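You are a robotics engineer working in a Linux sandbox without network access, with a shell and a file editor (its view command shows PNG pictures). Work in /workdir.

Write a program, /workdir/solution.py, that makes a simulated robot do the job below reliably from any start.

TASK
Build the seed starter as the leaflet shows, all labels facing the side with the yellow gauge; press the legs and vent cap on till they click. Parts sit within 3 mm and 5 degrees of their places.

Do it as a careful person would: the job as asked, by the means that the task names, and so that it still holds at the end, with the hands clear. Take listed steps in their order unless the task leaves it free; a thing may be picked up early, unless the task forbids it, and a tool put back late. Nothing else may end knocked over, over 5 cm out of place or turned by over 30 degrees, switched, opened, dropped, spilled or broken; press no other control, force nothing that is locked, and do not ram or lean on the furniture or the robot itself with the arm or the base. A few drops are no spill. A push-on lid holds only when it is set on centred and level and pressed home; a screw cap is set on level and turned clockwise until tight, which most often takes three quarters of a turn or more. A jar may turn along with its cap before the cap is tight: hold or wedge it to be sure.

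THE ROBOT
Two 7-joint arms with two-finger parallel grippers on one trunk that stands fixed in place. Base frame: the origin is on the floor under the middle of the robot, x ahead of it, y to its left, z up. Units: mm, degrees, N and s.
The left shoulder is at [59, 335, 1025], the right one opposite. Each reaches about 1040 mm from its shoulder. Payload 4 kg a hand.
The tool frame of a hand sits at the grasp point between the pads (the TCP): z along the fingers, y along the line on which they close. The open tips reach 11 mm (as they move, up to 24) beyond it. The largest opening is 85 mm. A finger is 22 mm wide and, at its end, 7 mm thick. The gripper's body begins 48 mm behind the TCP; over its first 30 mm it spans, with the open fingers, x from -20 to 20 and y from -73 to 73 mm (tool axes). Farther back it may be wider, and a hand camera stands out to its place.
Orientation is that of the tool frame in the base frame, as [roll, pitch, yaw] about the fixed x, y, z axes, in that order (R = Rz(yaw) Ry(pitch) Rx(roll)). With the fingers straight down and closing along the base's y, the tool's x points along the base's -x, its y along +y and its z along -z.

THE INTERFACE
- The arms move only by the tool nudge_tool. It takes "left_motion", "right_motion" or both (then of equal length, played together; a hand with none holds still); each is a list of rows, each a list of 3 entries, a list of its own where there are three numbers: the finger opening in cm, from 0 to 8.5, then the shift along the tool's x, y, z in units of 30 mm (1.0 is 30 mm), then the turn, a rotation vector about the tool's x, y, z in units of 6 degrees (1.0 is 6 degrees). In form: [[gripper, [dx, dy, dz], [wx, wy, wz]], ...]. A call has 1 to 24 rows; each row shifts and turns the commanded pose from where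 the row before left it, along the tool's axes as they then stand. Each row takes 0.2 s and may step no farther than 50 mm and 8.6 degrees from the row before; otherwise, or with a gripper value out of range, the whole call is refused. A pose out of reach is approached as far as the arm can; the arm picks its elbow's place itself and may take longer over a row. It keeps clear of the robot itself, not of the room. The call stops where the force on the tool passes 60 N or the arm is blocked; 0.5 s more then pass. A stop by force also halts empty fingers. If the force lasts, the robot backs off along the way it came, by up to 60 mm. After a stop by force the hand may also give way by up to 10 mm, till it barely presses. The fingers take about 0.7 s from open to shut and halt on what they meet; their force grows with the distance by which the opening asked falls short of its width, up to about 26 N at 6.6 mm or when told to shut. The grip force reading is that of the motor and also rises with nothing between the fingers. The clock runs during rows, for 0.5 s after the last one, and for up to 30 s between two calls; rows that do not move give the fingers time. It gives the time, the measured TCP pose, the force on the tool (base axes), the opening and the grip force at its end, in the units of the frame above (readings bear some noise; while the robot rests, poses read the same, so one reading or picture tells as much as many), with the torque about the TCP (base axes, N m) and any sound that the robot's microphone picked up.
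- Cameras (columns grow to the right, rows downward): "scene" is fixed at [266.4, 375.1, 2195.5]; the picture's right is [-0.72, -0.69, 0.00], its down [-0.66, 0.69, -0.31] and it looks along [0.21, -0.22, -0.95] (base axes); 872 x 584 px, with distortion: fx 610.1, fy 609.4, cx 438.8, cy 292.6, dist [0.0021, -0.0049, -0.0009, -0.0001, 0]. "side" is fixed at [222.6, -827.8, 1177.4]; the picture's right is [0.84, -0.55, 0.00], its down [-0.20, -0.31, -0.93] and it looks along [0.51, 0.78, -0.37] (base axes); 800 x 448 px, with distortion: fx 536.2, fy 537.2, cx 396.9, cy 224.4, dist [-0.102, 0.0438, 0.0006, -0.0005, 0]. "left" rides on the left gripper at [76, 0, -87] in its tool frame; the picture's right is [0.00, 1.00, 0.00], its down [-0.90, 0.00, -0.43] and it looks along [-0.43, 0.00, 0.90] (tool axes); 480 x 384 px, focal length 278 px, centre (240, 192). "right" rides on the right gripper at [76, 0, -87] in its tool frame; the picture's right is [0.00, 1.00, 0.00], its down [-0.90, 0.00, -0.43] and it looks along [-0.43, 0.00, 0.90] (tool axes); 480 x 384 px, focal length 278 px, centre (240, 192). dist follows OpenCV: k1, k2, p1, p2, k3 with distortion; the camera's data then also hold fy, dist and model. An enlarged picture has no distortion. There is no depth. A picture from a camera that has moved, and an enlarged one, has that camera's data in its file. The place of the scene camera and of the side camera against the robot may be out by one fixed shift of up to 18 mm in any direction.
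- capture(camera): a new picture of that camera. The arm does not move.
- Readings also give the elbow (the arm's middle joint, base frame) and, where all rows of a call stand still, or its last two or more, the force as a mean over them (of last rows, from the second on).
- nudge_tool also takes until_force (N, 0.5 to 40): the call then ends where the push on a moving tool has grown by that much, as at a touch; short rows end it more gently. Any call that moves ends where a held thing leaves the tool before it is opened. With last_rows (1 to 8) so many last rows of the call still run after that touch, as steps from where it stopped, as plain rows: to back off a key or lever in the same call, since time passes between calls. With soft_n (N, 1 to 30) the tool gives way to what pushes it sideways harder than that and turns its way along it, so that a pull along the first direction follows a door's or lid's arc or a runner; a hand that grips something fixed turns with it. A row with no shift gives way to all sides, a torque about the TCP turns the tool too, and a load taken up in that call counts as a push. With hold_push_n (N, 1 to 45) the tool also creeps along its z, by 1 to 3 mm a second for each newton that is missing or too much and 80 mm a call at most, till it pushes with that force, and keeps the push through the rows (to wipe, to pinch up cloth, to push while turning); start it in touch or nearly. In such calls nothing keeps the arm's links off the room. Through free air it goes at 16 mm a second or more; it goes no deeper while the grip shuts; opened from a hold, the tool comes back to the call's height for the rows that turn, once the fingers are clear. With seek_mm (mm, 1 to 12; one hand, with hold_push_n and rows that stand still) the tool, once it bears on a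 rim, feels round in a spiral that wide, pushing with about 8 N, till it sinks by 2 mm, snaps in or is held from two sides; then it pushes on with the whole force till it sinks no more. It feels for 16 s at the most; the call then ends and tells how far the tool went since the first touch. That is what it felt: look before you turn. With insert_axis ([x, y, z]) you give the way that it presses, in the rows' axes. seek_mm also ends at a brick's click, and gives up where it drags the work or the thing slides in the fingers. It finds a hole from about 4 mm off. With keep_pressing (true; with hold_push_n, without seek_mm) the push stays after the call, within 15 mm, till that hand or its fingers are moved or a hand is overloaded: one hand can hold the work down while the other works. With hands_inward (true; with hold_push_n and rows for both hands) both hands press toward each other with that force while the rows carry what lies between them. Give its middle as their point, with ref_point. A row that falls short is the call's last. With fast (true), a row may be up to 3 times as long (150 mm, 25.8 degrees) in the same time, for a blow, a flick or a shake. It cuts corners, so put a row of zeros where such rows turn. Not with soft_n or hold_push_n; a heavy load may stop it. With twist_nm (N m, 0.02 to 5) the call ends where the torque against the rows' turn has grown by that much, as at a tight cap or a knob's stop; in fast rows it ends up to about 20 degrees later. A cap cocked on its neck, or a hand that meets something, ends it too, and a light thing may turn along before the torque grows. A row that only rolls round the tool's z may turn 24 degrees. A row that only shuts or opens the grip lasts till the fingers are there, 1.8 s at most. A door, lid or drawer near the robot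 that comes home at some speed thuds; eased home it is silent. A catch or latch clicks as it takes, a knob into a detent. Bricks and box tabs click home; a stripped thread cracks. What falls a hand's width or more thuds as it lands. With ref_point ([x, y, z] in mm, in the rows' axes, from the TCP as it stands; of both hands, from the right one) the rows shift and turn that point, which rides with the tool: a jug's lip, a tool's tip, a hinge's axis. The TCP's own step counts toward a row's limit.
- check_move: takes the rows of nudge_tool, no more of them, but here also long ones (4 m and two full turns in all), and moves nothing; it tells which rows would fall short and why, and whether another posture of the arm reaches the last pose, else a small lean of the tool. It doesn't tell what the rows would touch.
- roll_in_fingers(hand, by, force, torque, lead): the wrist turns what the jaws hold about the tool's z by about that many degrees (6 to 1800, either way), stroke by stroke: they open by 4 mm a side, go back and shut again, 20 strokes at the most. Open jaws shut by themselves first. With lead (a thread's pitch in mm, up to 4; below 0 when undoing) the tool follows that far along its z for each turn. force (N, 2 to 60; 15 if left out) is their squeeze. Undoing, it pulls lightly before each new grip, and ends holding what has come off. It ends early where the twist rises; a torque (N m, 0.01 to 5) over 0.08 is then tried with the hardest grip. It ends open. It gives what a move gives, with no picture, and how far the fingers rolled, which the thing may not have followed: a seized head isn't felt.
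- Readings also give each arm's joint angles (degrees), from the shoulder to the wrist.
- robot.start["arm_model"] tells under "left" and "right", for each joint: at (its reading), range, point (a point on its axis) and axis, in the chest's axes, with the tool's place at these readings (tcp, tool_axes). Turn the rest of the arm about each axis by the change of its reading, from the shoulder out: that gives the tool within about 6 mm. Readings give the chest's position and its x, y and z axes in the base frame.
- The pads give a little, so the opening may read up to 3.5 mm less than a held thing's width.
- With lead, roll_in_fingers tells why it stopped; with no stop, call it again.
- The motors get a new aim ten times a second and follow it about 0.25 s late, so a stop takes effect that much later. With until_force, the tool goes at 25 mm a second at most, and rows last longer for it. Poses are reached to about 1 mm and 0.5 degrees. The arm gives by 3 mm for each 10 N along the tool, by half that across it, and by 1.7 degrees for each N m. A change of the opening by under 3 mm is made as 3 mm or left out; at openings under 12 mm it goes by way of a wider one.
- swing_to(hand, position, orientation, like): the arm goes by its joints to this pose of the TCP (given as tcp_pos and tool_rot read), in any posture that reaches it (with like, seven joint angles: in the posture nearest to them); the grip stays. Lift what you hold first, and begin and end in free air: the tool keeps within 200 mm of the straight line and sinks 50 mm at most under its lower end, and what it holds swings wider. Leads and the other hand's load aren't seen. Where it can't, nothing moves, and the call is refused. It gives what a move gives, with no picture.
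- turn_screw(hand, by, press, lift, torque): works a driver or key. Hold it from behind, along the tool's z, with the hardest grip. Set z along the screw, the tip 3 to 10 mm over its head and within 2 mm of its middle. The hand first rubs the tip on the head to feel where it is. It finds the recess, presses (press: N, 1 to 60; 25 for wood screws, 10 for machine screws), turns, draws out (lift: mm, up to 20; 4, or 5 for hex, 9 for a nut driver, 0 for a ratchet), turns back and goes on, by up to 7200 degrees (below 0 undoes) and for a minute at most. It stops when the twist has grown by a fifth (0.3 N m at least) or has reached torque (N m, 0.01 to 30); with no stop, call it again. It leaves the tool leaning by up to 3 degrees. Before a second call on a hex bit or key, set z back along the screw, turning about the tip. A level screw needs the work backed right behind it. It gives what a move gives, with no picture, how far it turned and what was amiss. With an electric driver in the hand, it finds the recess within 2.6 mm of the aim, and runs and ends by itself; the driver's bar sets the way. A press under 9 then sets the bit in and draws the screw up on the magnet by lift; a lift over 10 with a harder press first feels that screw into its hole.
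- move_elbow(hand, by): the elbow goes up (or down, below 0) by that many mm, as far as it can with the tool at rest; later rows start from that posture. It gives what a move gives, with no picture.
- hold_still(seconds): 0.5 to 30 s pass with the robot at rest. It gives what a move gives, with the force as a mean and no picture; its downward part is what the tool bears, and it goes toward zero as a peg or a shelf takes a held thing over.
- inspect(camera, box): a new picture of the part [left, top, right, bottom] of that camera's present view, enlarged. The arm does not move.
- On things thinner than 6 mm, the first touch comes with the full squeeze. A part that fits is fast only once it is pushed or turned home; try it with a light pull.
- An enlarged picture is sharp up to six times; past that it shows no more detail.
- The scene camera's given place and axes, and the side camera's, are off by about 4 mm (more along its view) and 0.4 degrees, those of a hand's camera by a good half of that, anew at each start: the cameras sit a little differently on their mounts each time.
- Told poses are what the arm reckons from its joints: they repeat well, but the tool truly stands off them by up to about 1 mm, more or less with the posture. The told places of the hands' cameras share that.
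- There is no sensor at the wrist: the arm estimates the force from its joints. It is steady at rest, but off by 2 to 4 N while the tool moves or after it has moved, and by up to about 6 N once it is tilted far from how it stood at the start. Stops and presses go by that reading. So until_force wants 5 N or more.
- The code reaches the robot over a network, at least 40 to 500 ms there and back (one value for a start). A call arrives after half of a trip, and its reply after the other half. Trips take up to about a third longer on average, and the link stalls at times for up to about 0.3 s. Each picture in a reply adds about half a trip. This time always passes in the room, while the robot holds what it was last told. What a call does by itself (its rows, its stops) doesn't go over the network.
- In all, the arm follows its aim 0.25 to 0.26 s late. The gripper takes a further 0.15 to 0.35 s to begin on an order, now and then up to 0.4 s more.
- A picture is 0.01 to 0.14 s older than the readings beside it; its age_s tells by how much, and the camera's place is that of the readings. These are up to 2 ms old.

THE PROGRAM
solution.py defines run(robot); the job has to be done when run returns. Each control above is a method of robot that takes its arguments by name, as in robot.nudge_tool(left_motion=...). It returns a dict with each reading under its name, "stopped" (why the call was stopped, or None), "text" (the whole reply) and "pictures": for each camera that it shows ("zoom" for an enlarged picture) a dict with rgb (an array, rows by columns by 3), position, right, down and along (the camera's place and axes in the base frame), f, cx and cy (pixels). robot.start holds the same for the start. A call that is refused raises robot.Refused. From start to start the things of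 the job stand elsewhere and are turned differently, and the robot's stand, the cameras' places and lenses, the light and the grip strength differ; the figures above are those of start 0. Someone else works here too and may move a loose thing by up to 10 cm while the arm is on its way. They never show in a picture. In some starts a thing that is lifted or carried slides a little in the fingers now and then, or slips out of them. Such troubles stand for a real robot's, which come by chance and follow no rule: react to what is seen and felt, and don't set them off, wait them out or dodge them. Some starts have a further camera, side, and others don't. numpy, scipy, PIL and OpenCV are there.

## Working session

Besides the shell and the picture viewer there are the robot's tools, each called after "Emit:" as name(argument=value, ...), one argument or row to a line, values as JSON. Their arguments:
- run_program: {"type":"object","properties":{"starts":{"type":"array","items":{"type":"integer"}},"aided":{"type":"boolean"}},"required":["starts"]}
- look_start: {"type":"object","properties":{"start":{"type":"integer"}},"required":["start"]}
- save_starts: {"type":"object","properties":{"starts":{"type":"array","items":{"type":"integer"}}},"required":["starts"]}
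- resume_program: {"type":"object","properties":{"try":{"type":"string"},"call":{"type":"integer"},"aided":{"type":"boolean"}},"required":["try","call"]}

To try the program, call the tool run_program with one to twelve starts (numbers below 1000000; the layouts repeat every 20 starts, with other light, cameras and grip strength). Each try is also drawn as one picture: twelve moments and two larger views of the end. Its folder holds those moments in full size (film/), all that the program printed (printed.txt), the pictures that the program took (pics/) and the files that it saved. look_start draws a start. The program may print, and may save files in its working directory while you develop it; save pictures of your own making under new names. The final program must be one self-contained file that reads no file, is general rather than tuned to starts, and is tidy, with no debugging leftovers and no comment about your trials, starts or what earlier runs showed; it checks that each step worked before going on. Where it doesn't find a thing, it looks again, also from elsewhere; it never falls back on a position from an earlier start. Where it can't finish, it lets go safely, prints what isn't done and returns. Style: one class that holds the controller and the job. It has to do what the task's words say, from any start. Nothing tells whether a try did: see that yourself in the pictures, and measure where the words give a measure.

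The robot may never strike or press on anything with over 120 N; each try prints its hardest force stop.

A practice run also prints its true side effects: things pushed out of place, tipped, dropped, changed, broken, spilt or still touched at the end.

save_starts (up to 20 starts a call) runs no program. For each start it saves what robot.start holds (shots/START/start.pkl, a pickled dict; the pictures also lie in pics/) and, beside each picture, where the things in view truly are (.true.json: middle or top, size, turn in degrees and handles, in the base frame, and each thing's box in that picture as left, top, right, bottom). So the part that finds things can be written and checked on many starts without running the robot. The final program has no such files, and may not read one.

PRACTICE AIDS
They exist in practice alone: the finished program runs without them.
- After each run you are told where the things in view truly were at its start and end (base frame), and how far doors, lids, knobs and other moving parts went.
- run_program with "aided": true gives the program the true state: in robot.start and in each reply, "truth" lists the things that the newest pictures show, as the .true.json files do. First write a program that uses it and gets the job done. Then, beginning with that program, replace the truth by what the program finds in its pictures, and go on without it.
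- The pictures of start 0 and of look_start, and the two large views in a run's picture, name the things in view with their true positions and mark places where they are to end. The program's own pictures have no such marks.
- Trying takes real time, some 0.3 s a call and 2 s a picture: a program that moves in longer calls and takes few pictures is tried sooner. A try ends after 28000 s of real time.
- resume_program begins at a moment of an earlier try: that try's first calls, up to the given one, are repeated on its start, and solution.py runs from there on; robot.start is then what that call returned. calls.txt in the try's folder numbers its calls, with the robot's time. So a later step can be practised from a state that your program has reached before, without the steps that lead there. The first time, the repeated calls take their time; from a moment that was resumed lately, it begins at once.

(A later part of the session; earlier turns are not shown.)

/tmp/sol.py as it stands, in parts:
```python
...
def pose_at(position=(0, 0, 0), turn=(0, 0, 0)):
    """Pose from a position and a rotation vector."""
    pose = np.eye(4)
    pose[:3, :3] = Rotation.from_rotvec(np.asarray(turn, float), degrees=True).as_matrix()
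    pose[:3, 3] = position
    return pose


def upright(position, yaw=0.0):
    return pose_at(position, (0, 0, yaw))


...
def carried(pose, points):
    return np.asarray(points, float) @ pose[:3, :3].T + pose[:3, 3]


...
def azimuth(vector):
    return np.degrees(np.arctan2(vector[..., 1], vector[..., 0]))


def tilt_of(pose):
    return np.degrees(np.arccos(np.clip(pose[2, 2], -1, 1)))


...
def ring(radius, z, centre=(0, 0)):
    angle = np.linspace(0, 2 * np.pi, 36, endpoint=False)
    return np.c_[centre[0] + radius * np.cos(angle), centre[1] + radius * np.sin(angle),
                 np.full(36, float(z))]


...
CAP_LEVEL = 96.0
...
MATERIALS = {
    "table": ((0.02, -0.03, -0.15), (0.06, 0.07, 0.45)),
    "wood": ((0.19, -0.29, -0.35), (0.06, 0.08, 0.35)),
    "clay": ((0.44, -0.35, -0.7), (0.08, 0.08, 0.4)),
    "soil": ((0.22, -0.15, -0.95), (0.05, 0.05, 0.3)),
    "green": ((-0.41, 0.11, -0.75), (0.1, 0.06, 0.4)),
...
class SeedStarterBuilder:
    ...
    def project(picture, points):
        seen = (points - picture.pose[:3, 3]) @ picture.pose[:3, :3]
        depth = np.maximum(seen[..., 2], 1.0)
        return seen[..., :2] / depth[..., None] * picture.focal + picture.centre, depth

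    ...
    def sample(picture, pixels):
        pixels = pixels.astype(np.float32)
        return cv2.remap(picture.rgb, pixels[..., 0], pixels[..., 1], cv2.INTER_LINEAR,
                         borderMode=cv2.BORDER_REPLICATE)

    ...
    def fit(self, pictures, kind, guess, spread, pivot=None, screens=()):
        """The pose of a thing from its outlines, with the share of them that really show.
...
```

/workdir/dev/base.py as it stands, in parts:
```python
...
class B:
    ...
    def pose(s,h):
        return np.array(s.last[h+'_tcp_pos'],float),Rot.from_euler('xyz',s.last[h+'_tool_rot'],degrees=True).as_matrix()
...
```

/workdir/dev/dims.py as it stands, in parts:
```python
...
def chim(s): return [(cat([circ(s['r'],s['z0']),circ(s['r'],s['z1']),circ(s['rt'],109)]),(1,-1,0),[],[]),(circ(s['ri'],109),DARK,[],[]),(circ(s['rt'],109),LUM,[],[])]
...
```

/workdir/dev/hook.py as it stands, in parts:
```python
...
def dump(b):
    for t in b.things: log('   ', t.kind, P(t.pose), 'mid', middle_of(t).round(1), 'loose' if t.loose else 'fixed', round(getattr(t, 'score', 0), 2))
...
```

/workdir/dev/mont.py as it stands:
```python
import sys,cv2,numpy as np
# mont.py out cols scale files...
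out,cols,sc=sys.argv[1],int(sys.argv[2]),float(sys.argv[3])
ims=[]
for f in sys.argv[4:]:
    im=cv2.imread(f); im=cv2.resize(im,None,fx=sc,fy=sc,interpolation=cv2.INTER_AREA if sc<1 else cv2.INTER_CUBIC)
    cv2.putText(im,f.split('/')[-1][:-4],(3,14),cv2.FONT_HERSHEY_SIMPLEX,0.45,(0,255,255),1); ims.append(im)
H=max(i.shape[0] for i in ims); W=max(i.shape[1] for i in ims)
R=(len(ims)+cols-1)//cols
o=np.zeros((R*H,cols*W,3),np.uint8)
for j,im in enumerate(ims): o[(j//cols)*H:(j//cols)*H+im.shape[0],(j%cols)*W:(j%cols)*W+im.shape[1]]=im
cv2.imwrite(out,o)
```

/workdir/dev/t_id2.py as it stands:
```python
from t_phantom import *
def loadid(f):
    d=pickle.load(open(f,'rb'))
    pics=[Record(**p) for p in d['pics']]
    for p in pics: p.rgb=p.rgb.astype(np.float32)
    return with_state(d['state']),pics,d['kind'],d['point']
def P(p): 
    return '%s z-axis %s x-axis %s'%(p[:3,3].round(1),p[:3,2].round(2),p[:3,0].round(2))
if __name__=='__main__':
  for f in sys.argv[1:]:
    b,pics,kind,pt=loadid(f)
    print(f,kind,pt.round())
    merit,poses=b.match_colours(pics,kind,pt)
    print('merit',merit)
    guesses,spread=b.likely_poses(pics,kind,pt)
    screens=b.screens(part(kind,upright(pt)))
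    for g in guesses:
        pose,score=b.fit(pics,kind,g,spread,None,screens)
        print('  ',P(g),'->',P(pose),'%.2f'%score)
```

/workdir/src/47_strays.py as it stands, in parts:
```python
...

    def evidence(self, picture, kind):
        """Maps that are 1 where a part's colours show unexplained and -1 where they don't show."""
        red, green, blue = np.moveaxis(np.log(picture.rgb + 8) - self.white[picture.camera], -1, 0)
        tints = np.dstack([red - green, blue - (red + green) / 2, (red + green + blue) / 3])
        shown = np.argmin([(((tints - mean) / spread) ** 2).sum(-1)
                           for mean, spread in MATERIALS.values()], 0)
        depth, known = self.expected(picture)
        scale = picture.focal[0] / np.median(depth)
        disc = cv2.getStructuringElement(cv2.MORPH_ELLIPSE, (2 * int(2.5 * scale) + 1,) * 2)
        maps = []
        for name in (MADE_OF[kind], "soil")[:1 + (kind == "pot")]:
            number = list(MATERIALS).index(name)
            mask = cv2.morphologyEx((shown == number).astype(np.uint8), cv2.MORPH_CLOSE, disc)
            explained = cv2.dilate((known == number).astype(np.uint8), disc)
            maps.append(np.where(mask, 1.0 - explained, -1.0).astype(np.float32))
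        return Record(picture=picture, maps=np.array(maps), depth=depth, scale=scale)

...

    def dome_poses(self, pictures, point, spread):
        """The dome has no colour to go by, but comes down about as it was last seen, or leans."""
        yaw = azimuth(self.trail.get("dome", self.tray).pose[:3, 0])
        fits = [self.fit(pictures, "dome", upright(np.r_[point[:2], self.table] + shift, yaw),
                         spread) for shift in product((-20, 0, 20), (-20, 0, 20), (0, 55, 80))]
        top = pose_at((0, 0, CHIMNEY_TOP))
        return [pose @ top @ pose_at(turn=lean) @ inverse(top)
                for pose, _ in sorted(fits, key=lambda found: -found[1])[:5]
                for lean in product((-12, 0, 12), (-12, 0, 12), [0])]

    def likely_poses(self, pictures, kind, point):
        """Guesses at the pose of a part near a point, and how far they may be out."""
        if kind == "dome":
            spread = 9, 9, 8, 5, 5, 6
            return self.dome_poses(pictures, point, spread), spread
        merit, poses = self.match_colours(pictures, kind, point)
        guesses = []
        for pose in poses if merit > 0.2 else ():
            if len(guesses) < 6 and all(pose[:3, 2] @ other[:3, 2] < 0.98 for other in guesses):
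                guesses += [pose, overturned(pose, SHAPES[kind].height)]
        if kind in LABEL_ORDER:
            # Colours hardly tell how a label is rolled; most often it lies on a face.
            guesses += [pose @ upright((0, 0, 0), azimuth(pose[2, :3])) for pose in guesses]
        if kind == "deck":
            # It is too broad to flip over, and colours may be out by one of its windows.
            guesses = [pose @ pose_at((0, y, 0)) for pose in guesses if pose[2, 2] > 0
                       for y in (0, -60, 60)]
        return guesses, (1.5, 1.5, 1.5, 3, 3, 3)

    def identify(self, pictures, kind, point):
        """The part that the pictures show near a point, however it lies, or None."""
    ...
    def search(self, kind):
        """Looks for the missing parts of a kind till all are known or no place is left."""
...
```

```bash
cd /workdir && cp dev/solution_final1.py solution.py; for s in 11 13 8; do echo "== $s"; awk '/DROPPED (dome|blue)/{p=1} p' runs/040_start$s/log.txt | grep "DROPPED\|IDENT\|FAIL\|GAVE\|HEARD\|> pick\|check_seat\|f[0-9]* dome\|GLIDE\|STOP" | cut -c1-175 | awk -v s=$s 's==13 || /DROPPED dome/{p=1} p' | head -36; done
```

```text
== 11
    DROPPED dome 0.60 [652.0 179.5 868.7 | yaw 4.2 tilt 0.1] @620
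    GLIDE left to [616.3 69.1 980.7 | yaw 45.0 tilt 180.0] at [652.3 179.2 980.8 | yaw 49.2 tilt 179.8] F [-0.1 -0.2 -0.6] j [5.2, 47.3, -23.6, 49.7, 17.0, 85.8, -72.1] time_s
    FAIL carrying the dome
    IDENT dome @634 None
  > pick dome[650.0 299.2 741.5 | yaw 171.4 tilt 0.1] plan(left cost 0.0 lean 0 w 30 play 16 drop 0) [616.3 69.1 792.0 | yaw 0.0 tilt 0.0] @643 t=1447
    f189 dome 0.14 [660.5 299.2 740.5 | yaw 174.8 tilt 0.1] d [10.4 -0.1 -1. ] [ 0.1 -0.   3.5]
    FAIL finding the dome at its place
    IDENT dome @655 None
  > pick dome[649.4 299.1 741.4 | yaw 171.8 tilt 0.0] plan(left cost 0.0 lean 0 w 30 play 16 drop 0) [616.3 69.1 792.0 | yaw 0.0 tilt 0.0] @664 t=1502
    f190 dome 0.18 [659.6 291.1 741.5 | yaw 175.6 tilt 0.0] d [10.2 -8.   0.1] [-0.  -0.   3.8]
    FAIL finding the dome at its place
    IDENT dome @676 None
  > pick dome[650.0 299.6 741.4 | yaw 171.4 tilt 0.0] plan(left cost 0.0 lean 0 w 30 play 16 drop 0) [616.3 69.1 792.0 | yaw 0.0 tilt 0.0] @685 t=1556
    f191 dome 0.06 [649.3 294.1 741.9 | yaw 173.3 tilt 0.0] d [-0.7 -5.5  0.4] [ 0. -0.  2.]
    FAIL finding the dome at its place
    IDENT dome @697 None
  > pick dome[649.3 299.0 741.5 | yaw 171.8 tilt 0.0] plan(left cost 0.0 lean 0 w 30 play 16 drop 0) [616.3 69.1 792.0 | yaw 0.0 tilt 0.0] @707 t=1611
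    f192 dome 0.13 [660.4 297.4 741.0 | yaw 174.7 tilt 0.0] d [11.1 -1.7 -0.5] [ 0.1 -0.   2.9]
    FAIL finding the dome at its place
    IDENT dome @719 None
  > pick dome[649.6 299.0 741.5 | yaw 171.6 tilt 0.0] plan(left cost 0.0 lean 0 w 30 play 16 drop 0) [616.3 69.1 792.0 | yaw 0.0 tilt 0.0] @728 t=1664
    f193 dome 0.19 [659.7 290.8 741.5 | yaw 175.4 tilt 0.1] d [10.  -8.2  0.1] [-0.  -0.   3.8]
    FAIL finding the dome at its place
    IDENT dome @740 None
  > pick dome[649.7 299.3 741.5 | yaw 171.5 tilt 0.0] plan(left cost 0.0 lean 0 w 30 play 16 drop 0) [616.3 69.1 792.0 | yaw 0.0 tilt 0.0] @749 t=1717
    f194 dome 0.15 [649.4 288.6 741.6 | yaw 166.0 tilt 0.0] d [ -0.3 -10.7   0.2] [ 0.  -0.  -5.5]
    FAIL finding the dome at its place
    IDENT dome @761 None
  > pick dome[650.2 299.4 741.5 | yaw 171.2 tilt 0.0] plan(left cost 0.0 lean 0 w 30 play 16 drop 0) [616.3 69.1 792.0 | yaw 0.0 tilt 0.0] @771 t=1776
    f195 dome 0.06 [649.0 291.4 741.7 | yaw 173.9 tilt 0.0] d [-1.2 -8.1  0.2] [-0.  -0.   2.7]
    FAIL finding the dome at its place
    IDENT dome @782 None
  > pick dome[649.8 299.5 741.5 | yaw 171.5 tilt 0.0] plan(left cost 0.0 lean 0 w 30 play 16 drop 0) [616.3 69.1 792.0 | yaw 0.0 tilt 0.0] @791 t=1829
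    f196 dome 0.06 [649.3 294.9 741.9 | yaw 173.9 tilt 0.0] d [-0.5 -4.6  0.4] [ 0.  -0.   2.4]
    FAIL finding the dome at its place
    IDENT dome @803 None
== 13
    DROPPED blue label 0.20 [651.9 -283.3 782.5 | yaw 1.3 tilt 0.4] @539
    GLIDE right to [679.5 -30.2 904.5 | yaw 89.6 tilt 160.0] at [651.7 -286.7 864.7 | yaw 90.9 tilt 160.0] F [ 0.9  0.5 -0.1] j [-24.5, 55.9, -41.3, 67.3, 14.5, 65.3, 83.1] ti
    FAIL carrying the blue label
    IDENT blue label @556 ('[651.8 -280.6 775.2 | yaw 89.4 tilt 89.7]', 0.99)
  > pick blue label[651.8 -280.6 775.2 | yaw 89.4 tilt 89.7] plan(right cost 11.2 lean 0 w 2.2 play 16 drop 0 ASIDE) [679.8 8.9 773.0 | yaw -0.4 tilt 0.0] @556 t=1076
  > pick blue label[774.9 -149.9 750.0 | yaw 180.0 tilt 90.0] plan(right cost 11.0 lean 0 w 2.2 play 16 drop 0 ASIDE) [679.8 8.9 773.0 | yaw -0.4 tilt 0.0] @572 t=1118
  > pick blue label[774.9 -149.9 750.0 | yaw 180.0 tilt 90.0] plan(right cost 11.0 lean 0 w 2.2 play 16 drop 0 ASIDE) [679.8 8.9 773.0 | yaw -0.4 tilt 0.0] @587 t=1145
  > pick blue label[774.9 -149.9 750.0 | yaw 180.0 tilt 90.0] plan(right cost 11.0 lean 0 w 2.2 play 16 drop 0 ASIDE) [679.8 8.9 773.0 | yaw -0.4 tilt 0.0] @603 t=1172
  > pick blue label[774.9 -149.9 750.0 | yaw 180.0 tilt 90.0] plan(right cost 11.0 lean 0 w 2.2 play 16 drop 0 ASIDE) [679.8 8.9 773.0 | yaw -0.4 tilt 0.0] @618 t=1197
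  > pick blue label[774.9 -149.9 750.0 | yaw 180.0 tilt 90.0] plan(right cost 11.0 lean 0 w 2.2 play 16 drop 0 ASIDE) [679.8 8.9 773.0 | yaw -0.4 tilt 0.0] @634 t=1224
  > pick blue label[774.9 -149.9 750.0 | yaw 180.0 tilt 90.0] plan(right cost 11.0 lean 0 w 2.2 play 16 drop 0 ASIDE) [679.8 8.9 773.0 | yaw -0.4 tilt 0.0] @650 t=1250
  > pick blue label[774.9 -149.9 750.0 | yaw 180.0 tilt 90.0] plan(right cost 11.0 lean 0 w 2.2 play 16 drop 0 ASIDE) [679.8 8.9 773.0 | yaw -0.4 tilt 0.0] @666 t=1277
  > pick blue label[774.9 -149.9 750.0 | yaw 180.0 tilt 90.0] plan(right cost 11.0 lean 0 w 2.2 play 16 drop 0 ASIDE) [679.8 8.9 773.0 | yaw -0.4 tilt 0.0] @681 t=1302
  > pick blue label[774.9 -149.9 750.0 | yaw 180.0 tilt 90.0] plan(right cost 11.0 lean 0 w 2.2 play 16 drop 0 ASIDE) [679.8 8.9 773.0 | yaw -0.4 tilt 0.0] @697 t=1329
  > pick blue label[774.9 -149.9 750.0 | yaw 180.0 tilt 90.0] plan(right cost 11.0 lean 0 w 2.2 play 16 drop 0 ASIDE) [679.8 8.9 773.0 | yaw -0.4 tilt 0.0] @714 t=1358
GAVE UP blue label carrying the blue label
== 8
    DROPPED dome 0.77 [576.1 157.3 867.8 | yaw 176.7 tilt 0.1] @583
    GLIDE left to [566.0 68.6 979.8 | yaw -14.9 tilt 180.0] at [575.0 156.7 980.2 | yaw -18.4 tilt 180.0] F [-0.6  1.  -0.5] j [45.4, 41.7, 53.9, 71.5, -32.8, 82.3, 23.6] time
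    FAIL carrying the dome
    IDENT dome @596 None
  f192 dome 0.07 [591.8 174.4 740.6 | yaw 105.0 tilt 0.0] d [-4.1 -5.  -0. ] [ 0. -0. -3.]
  f193 dome 0.21 [563.4 194.5 740.7 | yaw 3.8 tilt 0.1] d [-18.5   1.1   0.1] [ 0.  -0.1 -2.2]
  f194 dome 0.34 [596.6 197.1 741.2 | yaw 1.6 tilt 0.0] d [10.7  3.7  0.6] [ 0.  -0.   1.6]
  f195 dome 0.08 [594.0 270.8 740.6 | yaw 119.9 tilt 0.0] d [ 2.2 -6.6 -0. ] [-0.  -0.  -0.1]
  FAIL finding a dome that can be taken
    IDENT dome @639 None
  f196 dome 0.11 [584.9 159.6 740.8 | yaw 109.7 tilt 0.0] d [ -8.9 -15.8   0.2] [-0.   0.   1.7]
  f197 dome 0.18 [563.6 184.7 741.0 | yaw 4.0 tilt 0.1] d [-14.3  -8.6   0.4] [-0.  -0.1 -2. ]
  f198 dome 0.33 [600.2 197.1 740.2 | yaw 1.8 tilt 0.1] d [14.3  3.8 -0.4] [-0.1 -0.1  1.8]
  f199 dome 0.06 [598.1 275.5 740.6 | yaw 117.8 tilt 0.0] d [ 4.3 -1.9  0. ] [ 0.   0.  -2.2]
  FAIL finding a dome that can be taken
    IDENT dome @681 None
  f200 dome 0.15 [601.7 160.8 740.8 | yaw 110.0 tilt 0.0] d [  5.9 -16.6   0.2] [-0.  0.  2.]
  f201 dome 0.21 [564.3 184.6 740.7 | yaw 3.6 tilt 0.1] d [-15.6  -8.8   0.1] [-0.  -0.1 -2.4]
  f202 dome 0.36 [595.9 197.3 740.5 | yaw 1.6 tilt 0.0] d [10.1  4.  -0. ] [-0.   0.   1.6]
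  f203 dome 0.08 [594.3 272.2 740.6 | yaw 118.7 tilt 0.0] d [ 2.5 -5.2  0. ] [-0.  -0.  -1.3]
  FAIL finding a dome that can be taken
    IDENT dome @725 None
  f204 dome 0.17 [564.7 173.0 740.9 | yaw 98.1 tilt 0.1] d [-11.1  -0.4   0.3] [-0.   0.1 -9.9]
  f205 dome 0.19 [564.5 184.6 740.7 | yaw 3.6 tilt 0.1] d [-15.4  -6.8   0.1] [-0.  -0.1 -2.4]
  f206 dome 0.37 [596.1 197.2 740.5 | yaw 1.7 tilt 0.1] d [10.3  3.8 -0.1] [-0.   0.   1.7]
  f207 dome 0.08 [593.5 270.3 740.6 | yaw 120.9 tilt 0.0] d [ 1.7 -7.1 -0. ] [-0.  -0.   0.9]
  FAIL finding a dome that can be taken
    IDENT dome @768 None
  f208 dome 0.18 [564.5 174.1 740.8 | yaw 98.4 tilt 0.1] d [-27.3  -1.3   0.2] [-0.   0.  -9.6]
  f209 dome 0.17 [563.3 193.6 741.1 | yaw 3.5 tilt 0.1] d [-18.6   0.2   0.5] [-0.  -0.1 -2.5]
  f210 dome 0.26 [597.2 197.4 740.6 | yaw 1.5 tilt 0.0] d [11.4  4.   0.1] [-0.   0.   1.5]
  f211 dome 0.06 [592.0 278.5 740.6 | yaw 117.2 tilt 0.0] d [0.2 1.1 0. ] [-0.  -0.  -2.8]
  FAIL finding a dome that can be taken
    IDENT dome @814 None
  f212 dome 0.13 [607.4 162.2 740.7 | yaw 114.1 tilt 0.0] d [ 11.6 -15.2   0.1] [0.  0.  6.1]
  f213 dome 0.20 [564.3 184.8 740.6 | yaw 3.7 tilt 0.1] d [-15.6  -8.6   0. ] [-0.  -0.1 -2.3]
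```

```bash
cd /workdir && tail -45 runs/040_start11/log.txt | grep -v "^      " | cut -c1-170; python dev/mont.py /tmp/m1.png 1 1.0 runs/040_start11/id634.jpg runs/040_start8/id596.jpg
```

```text
  > pick dome[642.9 268.6 741.7 | yaw 166.0 tilt 0.1] plan(left cost 0.0 lean 0 w 30 play 16 drop 0) [616.3 69.1 792.0 | yaw 0.0 tilt 0.0] @856 t=1982
    f202 dome 0.22 [630.9 254.4 742.4 | yaw 164.8 tilt 0.1] d [-12.  -14.1   0.8] [-0.1 -0.  -1.1]
    FAIL finding the dome at its place
  > recover @859 t=1995
  < recover False
  > look_round [642.84 268.68 761.53] 200 1 @860 t=1996
  < look_round (rec)
  > examine dome [642.84 268.68 821.53] @862 t=2000
    > look_round [642.84 268.68 821.53] 186.77 3 @862 t=2000
    < look_round (rec,rec,rec)
    > identify (rec,rec,rec) dome [642.84 268.68 821.53] @868 t=2012
    < identify dome[635.6 210.2 781.8 | yaw 169.3 tilt 18.4]
    IDENT dome @868 ('[635.6 210.2 781.8 | yaw 169.3 tilt 18.4]', 0.79)
  > pick dome[635.6 210.2 781.8 | yaw 169.3 tilt 18.4] plan(left cost 0.0 lean 0 w 30 play 16 drop 0) [616.3 69.1 792.0 | yaw 0.0 tilt 0.0] @868 t=2012
    TANGLED left [31.8, 32.9, -27.7, 97.4, -115.6, -81.5, 49.6]
    > feel_down left [649.6 242.7 888.1 | yaw 64.8 tilt 161.6] 4 [-0.01  0.    1.  ] @874 t=2045
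    < feel_down 0.02
  < pick plan(left cost 0.0 lean 0 w 30 play 16 drop 0)
  > lower_load left dome[615.2 70.4 792.0 | yaw 0.1 tilt 0.0] [0.0 0.0 0.0 | yaw -0.0 tilt 0.0] 0 @877 t=2051
    > check_load left @879 t=2061
    f205 pins 0.91 [616.5 69.3 785.5 | yaw 0.1 tilt 0.1] d [0.2 0.2 0. ] [-0.1 -0.   0.1]
    > feel_down left [611.5 69.1 916.5 | yaw -104.7 tilt 174.0] 2.50 @882 t=2063
    < feel_down -0.75
    > feel_down left [616.3 68.9 899.1 | yaw -104.6 tilt 179.2] 2.50 @886 t=2080
    < feel_down 4.60
  > check_seat left dome[616.3 69.8 791.7 | yaw 0.5 tilt 0.1] dome[615.2 70.4 792.0 | yaw 0.1 tilt 0.0] @890 t=2085
    f206 dome 0.85 [615.7 67.4 793.5 | yaw 1.0 tilt 0.9] d [-0.7 -0.9  1.5] [-0.9  0.1  0.9]
    f207 dome 0.85 [615.7 67.4 793.5 | yaw 1.0 tilt 1.0] d [-0.7 -1.   1.5] [-1.   0.1  0.9]
GAVE UP dome finding the dome at its place
calls 895
```

View /tmp/m1.png

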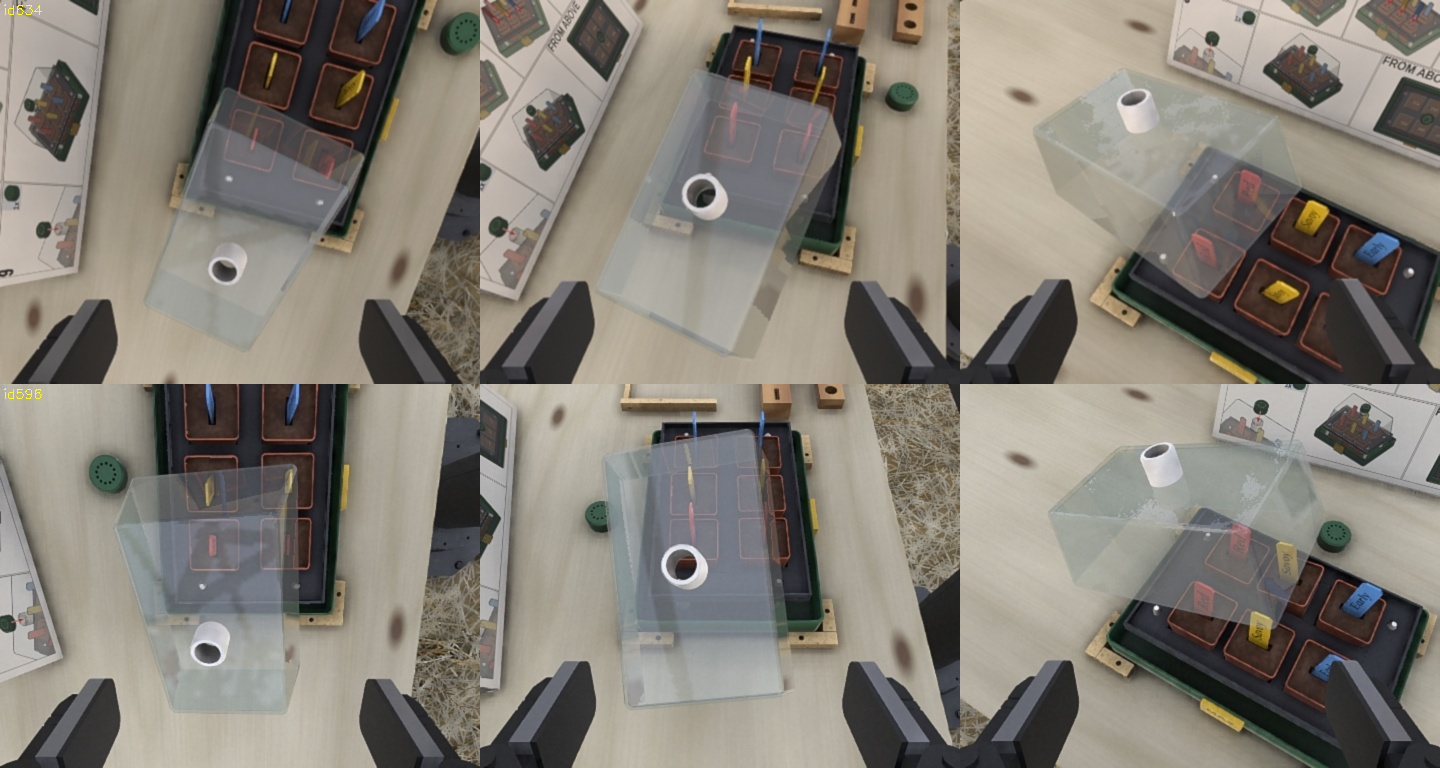

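```bash
cd /workdir && python - <<'EOF'
p='src/47_strays.py'; s=open(p).read()
old=s[s.index("    def dome_poses("):s.index("    def likely_poses(")]
new='''    def chimney_near(self, pictures, point):
        """The place near a point at which all pictures show a light patch like the chimney's."""
        across = np.arange(-130, 131, 4)
        places = np.stack(np.meshgrid(point[0] + across, point[1] + across,
                                      self.table + np.arange(85, 200, 4)), -1)
        merit = 0
        for picture in pictures:
            light = np.log(picture.rgb + 8) @ np.float32((2, -2, 1))
            pixels, depth = self.project(picture, places.reshape(len(across), -1, 3))
            scale = picture.focal[0] / np.median(depth)
            around = np.max([cv2.medianBlur(np.uint8(np.clip(80 * (light - 3), 0, 255)),
                                            2 * int(30 * scale) + 1) / 80 + 3], 0)
            patches = cv2.GaussianBlur(np.clip(light - around, 0, 0.3), (0, 0), 9 * scale)
            merit = merit + np.log(self.sample(Record(rgb=patches), pixels) + 0.02)
        return places.reshape(-1, 3)[merit.argmax()]

    def dome_poses(self, pictures, point):
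        """The dome has no colour to go by, but hangs under its chimney, turned as last seen."""
        yaw = azimuth(self.trail.get("dome", self.tray).pose[:3, 0])
        chimney = upright(self.chimney_near(pictures, point), yaw)
        return [chimney @ pose_at(turn=turn) @ pose_at((0, 0, -CAP_LEVEL))
                for turn in product((0, -15, 15), repeat=3)]

'''
s=s.replace(old,new)
s=s.replace('''            spread = 9, 9, 8, 5, 5, 6
            return self.dome_poses(pictures, point, spread), spread
''','''            return self.dome_poses(pictures, point), (9, 9, 8, 5, 5, 6)
''')
open(p,'w').write(s)
EOF
cd dev && cat > t_chim.py <<'EOF'
import sys; a=sys.argv[1:]; sys.argv=['x']
from t_id2 import *
import re
fs=[]
for log in sorted(glob.glob('/workdir/runs/0[34]*/log.txt')):
    g=[(re.search(r'@(\d+)',l).group(1),l.strip()[11:90]) for l in open(log) if 'IDENT dome' in l]
    fs+=[(log[:-7]+'id%s.pkl'%n,l) for n,l in (g[:2]+g[-1:] if len(g)>2 else g)]
if __name__=='__main__':
  for f,l in fs[int(a[0])::2]:
    b,pics,kind,pt=loadid(f); t0=time.time(); c=b.chimney_near(pics,pt)
    t=b.identify(pics,kind,pt)
    print(f.split('runs/')[1],c.round(),t and (t.pose[:3,3].round(),int(tilt_of(t.pose)),round(float(t.score),2),'off',(carried(t.pose,(0,0,96))-c).round()),'| was',l[5:70],flush=True)
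EOF
(python t_chim.py 0 > /tmp/a.txt 2>&1 & python t_chim.py 1 > /tmp/b.txt 2>&1; wait); cat /tmp/a.txt /tmp/b.txt | sort | sed 's/array//g' | cut -c1-200
```

```text
039_start0/id629.pkl [695.  91. 894.] (([703.,  66., 813.]), 19, 0.75, 'off', ([-6.,  4.,  9.])) | was ('[703.3 67.0 811.6 | yaw 4.4 tilt 19.2]', 0.72)
039_start1/id537.pkl [609.  12. 885.] (([611.,   9., 802.]), 2, 0.81, 'off', ([ 0.,  1., 12.])) | was ('[610.9 8.7 801.6 | yaw 175.9 tilt 2.5]', 0.81)
039_start12/id557.pkl [751. 183. 830.] None | was ('[640.4 245.9 779.1 | yaw -4.9 tilt 18.0]', 0.78)
039_start18/id693.pkl [532. 153. 845.] None | was ('[598.3 288.7 771.3 | yaw 2.8 tilt 15.3]', 0.69)
039_start5/id1003.pkl [530.  80. 869.] None | was  None
039_start5/id576.pkl [531.  85. 873.] (([548.,  54., 797.]), 23, 0.77, 'off', ([-4.,  1., 12.])) | was None
039_start5/id616.pkl [531.  85. 873.] (([548.,  54., 797.]), 23, 0.78, 'off', ([-4.,  1., 12.])) | was None
039_start9/id653.pkl [488. 120. 869.] (([502., 108., 792.]), 12, 0.8, 'off', ([-3.,  2., 17.])) | was None
039_start9/id692.pkl [472. -56. 825.] None | was ('[501.2 106.9 791.9 | yaw -174.9 tilt 12.7]', 0.76)
040_start11/id634.pkl [642. 237. 867.] (([636., 210., 782.]), 18, 0.81, 'off', ([6., 1., 6.])) | was None
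040_start11/id655.pkl [644. 233. 867.] (([636., 211., 781.]), 18, 0.79, 'off', ([4., 5., 6.])) | was None
040_start11/id868.pkl [641. 235. 867.] (([635., 210., 782.]), 18, 0.8, 'off', ([7., 3., 6.])) | was ('[635.6 210.2 781.8 | yaw 169.3 tilt 18.4]', 0.79)
040_start14/id738.pkl [627.   1. 881.] (([644., -34., 811.]), 25, 0.83, 'off', ([-5.,  1., 17.])) | was ('[644.0 -33.7 811.2 | yaw 10.6 tilt 25.8]', 0.83)
040_start14/id758.pkl [606.  29. 873.] (([635.,  12., 787.]), 20, 0.82, 'off', ([2., 5., 4.])) | was ('[634.7 12.2 786.8 | yaw 0.7 tilt 20.9]', 0.81)
040_start16/id569.pkl [749. 130. 837.] None | was ('[672.7 216.5 779.9 | yaw -179.1 tilt 16.8]', 0.8)
040_start17/id581.pkl [550.  78. 833.] None | was ('[451.8 164.7 774.0 | yaw 33.1 tilt 16.5]', 0.84)
040_start4/id628.pkl [635. 232. 877.] (([626., 216., 792.]), 14, 0.79, 'off', ([5., 3., 8.])) | was ('[625.8 216.1 791.8 | yaw -0.5 tilt 14.1]', 0.79)
040_start5/id636.pkl [561.  74. 881.] (([561.,  69., 799.]), 3, 0.78, 'off', ([-0.,  2., 13.])) | was ('[561.2 69.2 798.8 | yaw -1.1 tilt 3.8]', 0.79)
040_start8/id1027.pkl [594. 207. 882.] (([590., 173., 795.]), 23, 0.81, 'off', ([7., 3., 2.])) | was  None
040_start8/id596.pkl [594. 207. 882.] (([590., 173., 795.]), 23, 0.79, 'off', ([7., 3., 2.])) | was None
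040_start8/id639.pkl [594. 207. 882.] (([590., 173., 795.]), 23, 0.78, 'off', ([7., 3., 2.])) | was None
```

```bash
cd /workdir/dev && python mont.py /tmp/m1.png 1 0.7 ../runs/039_start12/id557.jpg ../runs/039_start18/id693.jpg ../runs/039_start9/id692.jpg ../runs/040_start17/id581.jpg && cat > t_chim2.py <<'EOF'
import sys; sys.argv=['x']
from t_chim import *
true={'039_start0':(689,95,903),'039_start1':(609,13,897),'039_start12':(617,264,870),'039_start18':(597,314,863),'039_start5':(527,86,885),'039_start9':(486,121,886),'040_start11':(648,238,873),'040_start14/id738':(622,2,898),'040_start14/id758':(608,34,877),'040_start4':(640,235,885),'040_start5':(561,76,894),'040_start8':(601,210,884)}
cases=[]
for f,l in fs:
    b,pics,kind,pt=loadid(f); k=f.split('runs/')[1]
    t=true.get(k[:-4],true.get(k.split('/')[0]))
    if t is None:
        g=re.search(r"\[([-\d.]+) ([-\d.]+) ([-\d.]+) \| yaw ([-\d.]+)",l); o=np.array([float(g.group(i)) for i in (1,2,3)])
        best=max((b.fit(pics,'dome',upright(o,float(g.group(4)))@pose_at(turn=(x,y,0)),(5,5,5,5,5,5)) for x in (-15,0,15) for y in (-12,0,12)),key=lambda r:r[1]); t=carried(best[0],(0,0,96)); print(k,t.round(),best[1])
    cases.append((k,b,pics,pt,np.array(t,float)))
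pickle.dump([(k,b.table,[vars(p) for p in pics],pt,t,b.white) for k,b,pics,pt,t in cases],open('/tmp/chim.pkl','wb'))
for k,b,pics,pt,t in cases:
    out=[]
    for p in pics:
        px=b.project(p,t[None]+ring(13,12))[0]; c=np.log(b.sample(p,px[None])[0]+8)-b.white[p.camera]; c=c[np.argsort(-c.mean(1))[:18]].mean(0)
        out.append('%.2f %.2f %.2f'%(c[0]-c[1],c[2]-(c[0]+c[1])/2,c.mean()))
    print(k,' | '.join(out))
EOF
python t_chim2.py
```

```text
040_start16/id569.pkl [658. 240. 872.] 0.796887159533074
040_start17/id581.pkl [437. 187. 866.] 0.8338509316770186
039_start0/id629.pkl -0.04 0.15 0.34 | -0.05 0.16 0.32 | -0.04 0.15 0.26
039_start1/id537.pkl -0.05 0.16 0.41 | -0.05 0.16 0.39 | -0.05 0.16 0.39
039_start12/id557.pkl -0.04 0.14 0.25 | -0.05 0.15 0.31 | -0.04 0.14 0.22
039_start18/id693.pkl -0.04 0.14 0.10 | -0.05 0.15 0.22 | -0.04 0.14 0.14
039_start5/id576.pkl -0.05 0.16 0.25 | -0.06 0.16 0.41 | -0.03 0.15 0.11
039_start5/id616.pkl -0.05 0.16 0.29 | -0.06 0.16 0.40 | -0.04 0.15 0.24
039_start5/id1003.pkl -0.05 0.16 0.29 | -0.05 0.16 0.33 | -0.05 0.16 0.29
039_start9/id653.pkl -0.05 0.14 0.19 | -0.05 0.15 0.24 | -0.05 0.14 0.35
039_start9/id692.pkl -0.04 0.14 0.24 | -0.04 0.14 0.33 | -0.04 0.13 0.36
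040_start11/id634.pkl -0.04 0.13 0.18 | -0.04 0.14 0.19 | -0.04 0.12 0.26
040_start11/id655.pkl -0.04 0.13 0.25 | -0.04 0.15 0.28 | -0.04 0.13 0.26
040_start11/id868.pkl -0.04 0.13 0.29 | -0.04 0.15 0.29 | -0.04 0.13 0.28
040_start14/id738.pkl -0.04 0.14 0.23 | -0.05 0.14 0.14 | -0.03 0.13 0.05
040_start14/id758.pkl -0.05 0.15 0.15 | -0.05 0.15 0.22 | -0.06 0.15 0.31
040_start16/id569.pkl -0.05 0.15 0.37 | -0.05 0.16 0.37 | -0.05 0.15 0.30
040_start17/id581.pkl -0.05 0.16 0.35 | -0.05 0.17 0.31 | -0.05 0.16 0.25
040_start4/id628.pkl -0.05 0.14 0.37 | -0.04 0.15 0.37 | -0.04 0.13 0.28
040_start5/id636.pkl -0.06 0.18 0.38 | -0.06 0.18 0.32 | -0.06 0.17 0.41
040_start8/id596.pkl -0.05 0.13 0.26 | -0.05 0.15 0.18 | -0.04 0.12 0.23
040_start8/id639.pkl -0.06 0.15 0.21 | -0.05 0.15 0.16 | -0.05 0.12 0.19
040_start8/id1027.pkl -0.05 0.14 0.19 | -0.05 0.15 0.16 | -0.04 0.12 0.23
```

View /tmp/m1.png

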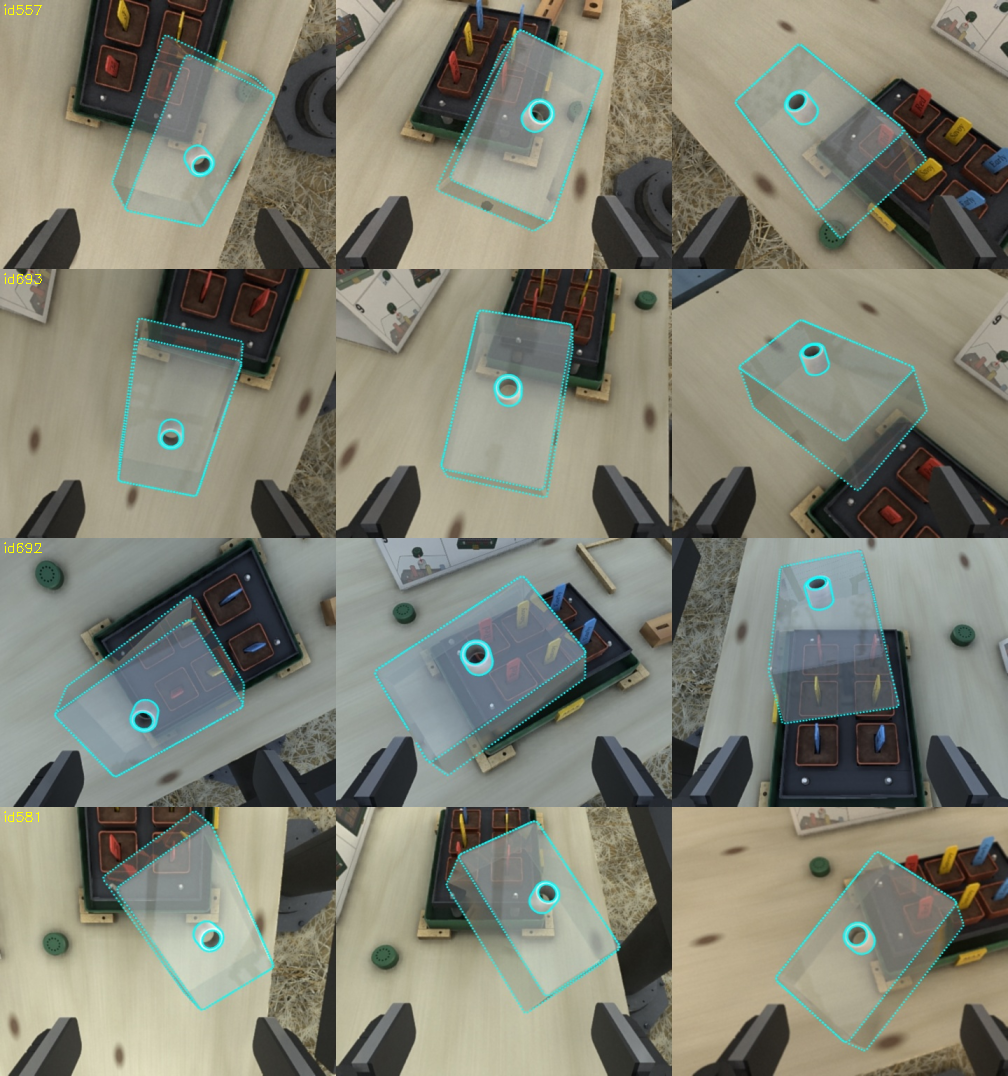

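```bash
cd /workdir && python - <<'EOF'
p='src/47_strays.py'; s=open(p).read()
old=s[s.index("    def chimney_near("):s.index("    def dome_poses(")]
new='''    def chimney_near(self, pictures, point):
        """The place near a point at which all pictures show a white patch like the chimney."""
        across = np.arange(-200, 201, 5)
        places = np.stack(np.meshgrid(point[0] + across, point[1] + across,
                                      self.table + np.arange(85, 200, 5)), -1)
        merit = 0
        for picture in pictures:
            tints = self.tints(picture)
            mask = np.float32((abs(tints - MATERIALS["white"][0])[..., :2] < 0.04).all(-1)
                              & (tints[..., 2] > 0.08))
            pixels, depth = self.project(picture, places.reshape(len(across), -1, 3))
            scale = picture.focal[0] / np.median(depth)
            peaks = (cv2.GaussianBlur(mask, (0, 0), 10 * scale)
                     - cv2.blur(mask, (int(90 * scale),) * 2))
            merit = merit + np.log(np.maximum(self.sample(Record(rgb=peaks), pixels), 0) + 0.03)
        return places.reshape(-1, 3)[merit.argmax()]

'''
s=s.replace(old,new)
old=s[s.index("    def evidence("):s.index("        shown = np.argmin(")]
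new='''    def tints(self, picture):
        """A picture's colours in the terms of MATERIALS."""
        red, green, blue = np.moveaxis(np.log(picture.rgb + 8) - self.white[picture.camera], -1, 0)
        return np.dstack([red - green, blue - (red + green) / 2, (red + green + blue) / 3])

    def evidence(self, picture, kind):
        """Maps that are 1 where a part's colours show unexplained and -1 where they don't show."""
        tints = self.tints(picture)
'''
s=s.replace(old,new)
open(p,'w').write(s)
EOF
cd dev; (python t_chim.py 0 > /tmp/a.txt 2>&1 & python t_chim.py 1 > /tmp/b.txt 2>&1; wait); cat /tmp/a.txt /tmp/b.txt | sort | sed 's/array//g' | cut -c1-110
```

```text
039_start0/id629.pkl [690.  89. 906.] (([703.,  66., 813.]), 19, 0.75, 'off', ([-1.,  6., -3.])) | was ('[703.
039_start1/id537.pkl [612.   6. 890.] (([611.,   9., 802.]), 2, 0.81, 'off', ([-3.,  7.,  7.])) | was ('[610.9
039_start12/id557.pkl [621. 265. 866.] (([641., 246., 779.]), 18, 0.8, 'off', ([-4., -1.,  5.])) | was ('[640.
039_start18/id693.pkl [595. 318. 875.] (([599., 288., 771.]), 15, 0.72, 'off', ([  2.,  -4., -11.])) | was ('[
039_start5/id1003.pkl [533.  78. 880.] None | was  None
039_start5/id576.pkl [532.  83. 880.] (([548.,  54., 797.]), 23, 0.77, 'off', ([-5.,  3.,  5.])) | was None
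039_start5/id616.pkl [532.  83. 880.] (([548.,  54., 797.]), 23, 0.78, 'off', ([-5.,  3.,  5.])) | was None
039_start9/id653.pkl [485. 119. 880.] (([502., 108., 792.]), 12, 0.8, 'off', ([0., 3., 6.])) | was None
039_start9/id692.pkl [485. 119. 885.] (([501., 107., 792.]), 12, 0.77, 'off', ([0., 2., 1.])) | was ('[501.2 1
040_start11/id634.pkl [647. 234. 882.] (([636., 210., 782.]), 18, 0.81, 'off', ([ 1.,  4., -9.])) | was None
040_start11/id655.pkl [645. 229. 877.] (([635., 211., 782.]), 18, 0.78, 'off', ([ 3.,  9., -4.])) | was None
040_start11/id868.pkl [648. 234. 877.] (([636., 210., 781.]), 18, 0.8, 'off', ([ 0.,  4., -4.])) | was ('[635.
040_start14/id738.pkl [626.  -1. 900.] (([644., -34., 811.]), 25, 0.83, 'off', ([-4.,  3., -2.])) | was ('[644
040_start14/id758.pkl [607.  32. 875.] (([635.,  12., 787.]), 20, 0.81, 'off', ([1., 2., 2.])) | was ('[634.7 
040_start16/id569.pkl [667. 234. 865.] (([673., 216., 780.]), 16, 0.8, 'off', ([-9.,  6.,  7.])) | was ('[672.
040_start17/id581.pkl [444. 181. 855.] (([452., 165., 774.]), 16, 0.84, 'off', ([-8.,  6., 11.])) | was ('[451
040_start4/id628.pkl [639. 226. 885.] (([626., 216., 792.]), 14, 0.78, 'off', ([ 1.,  9., -0.])) | was ('[625.
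040_start5/id636.pkl [704.   6. 915.] None | was ('[561.2 69.2 798.8 | yaw -1.1 tilt 3.8]', 0.79)
040_start8/id1027.pkl [596. 207. 891.] (([590., 173., 795.]), 23, 0.81, 'off', ([ 5.,  3., -7.])) | was  None
040_start8/id596.pkl [601. 202. 886.] (([590., 173., 795.]), 23, 0.79, 'off', ([ 0.,  8., -2.])) | was None
040_start8/id639.pkl [596. 207. 886.] (([590., 173., 795.]), 23, 0.78, 'off', ([ 5.,  3., -3.])) | was None
```

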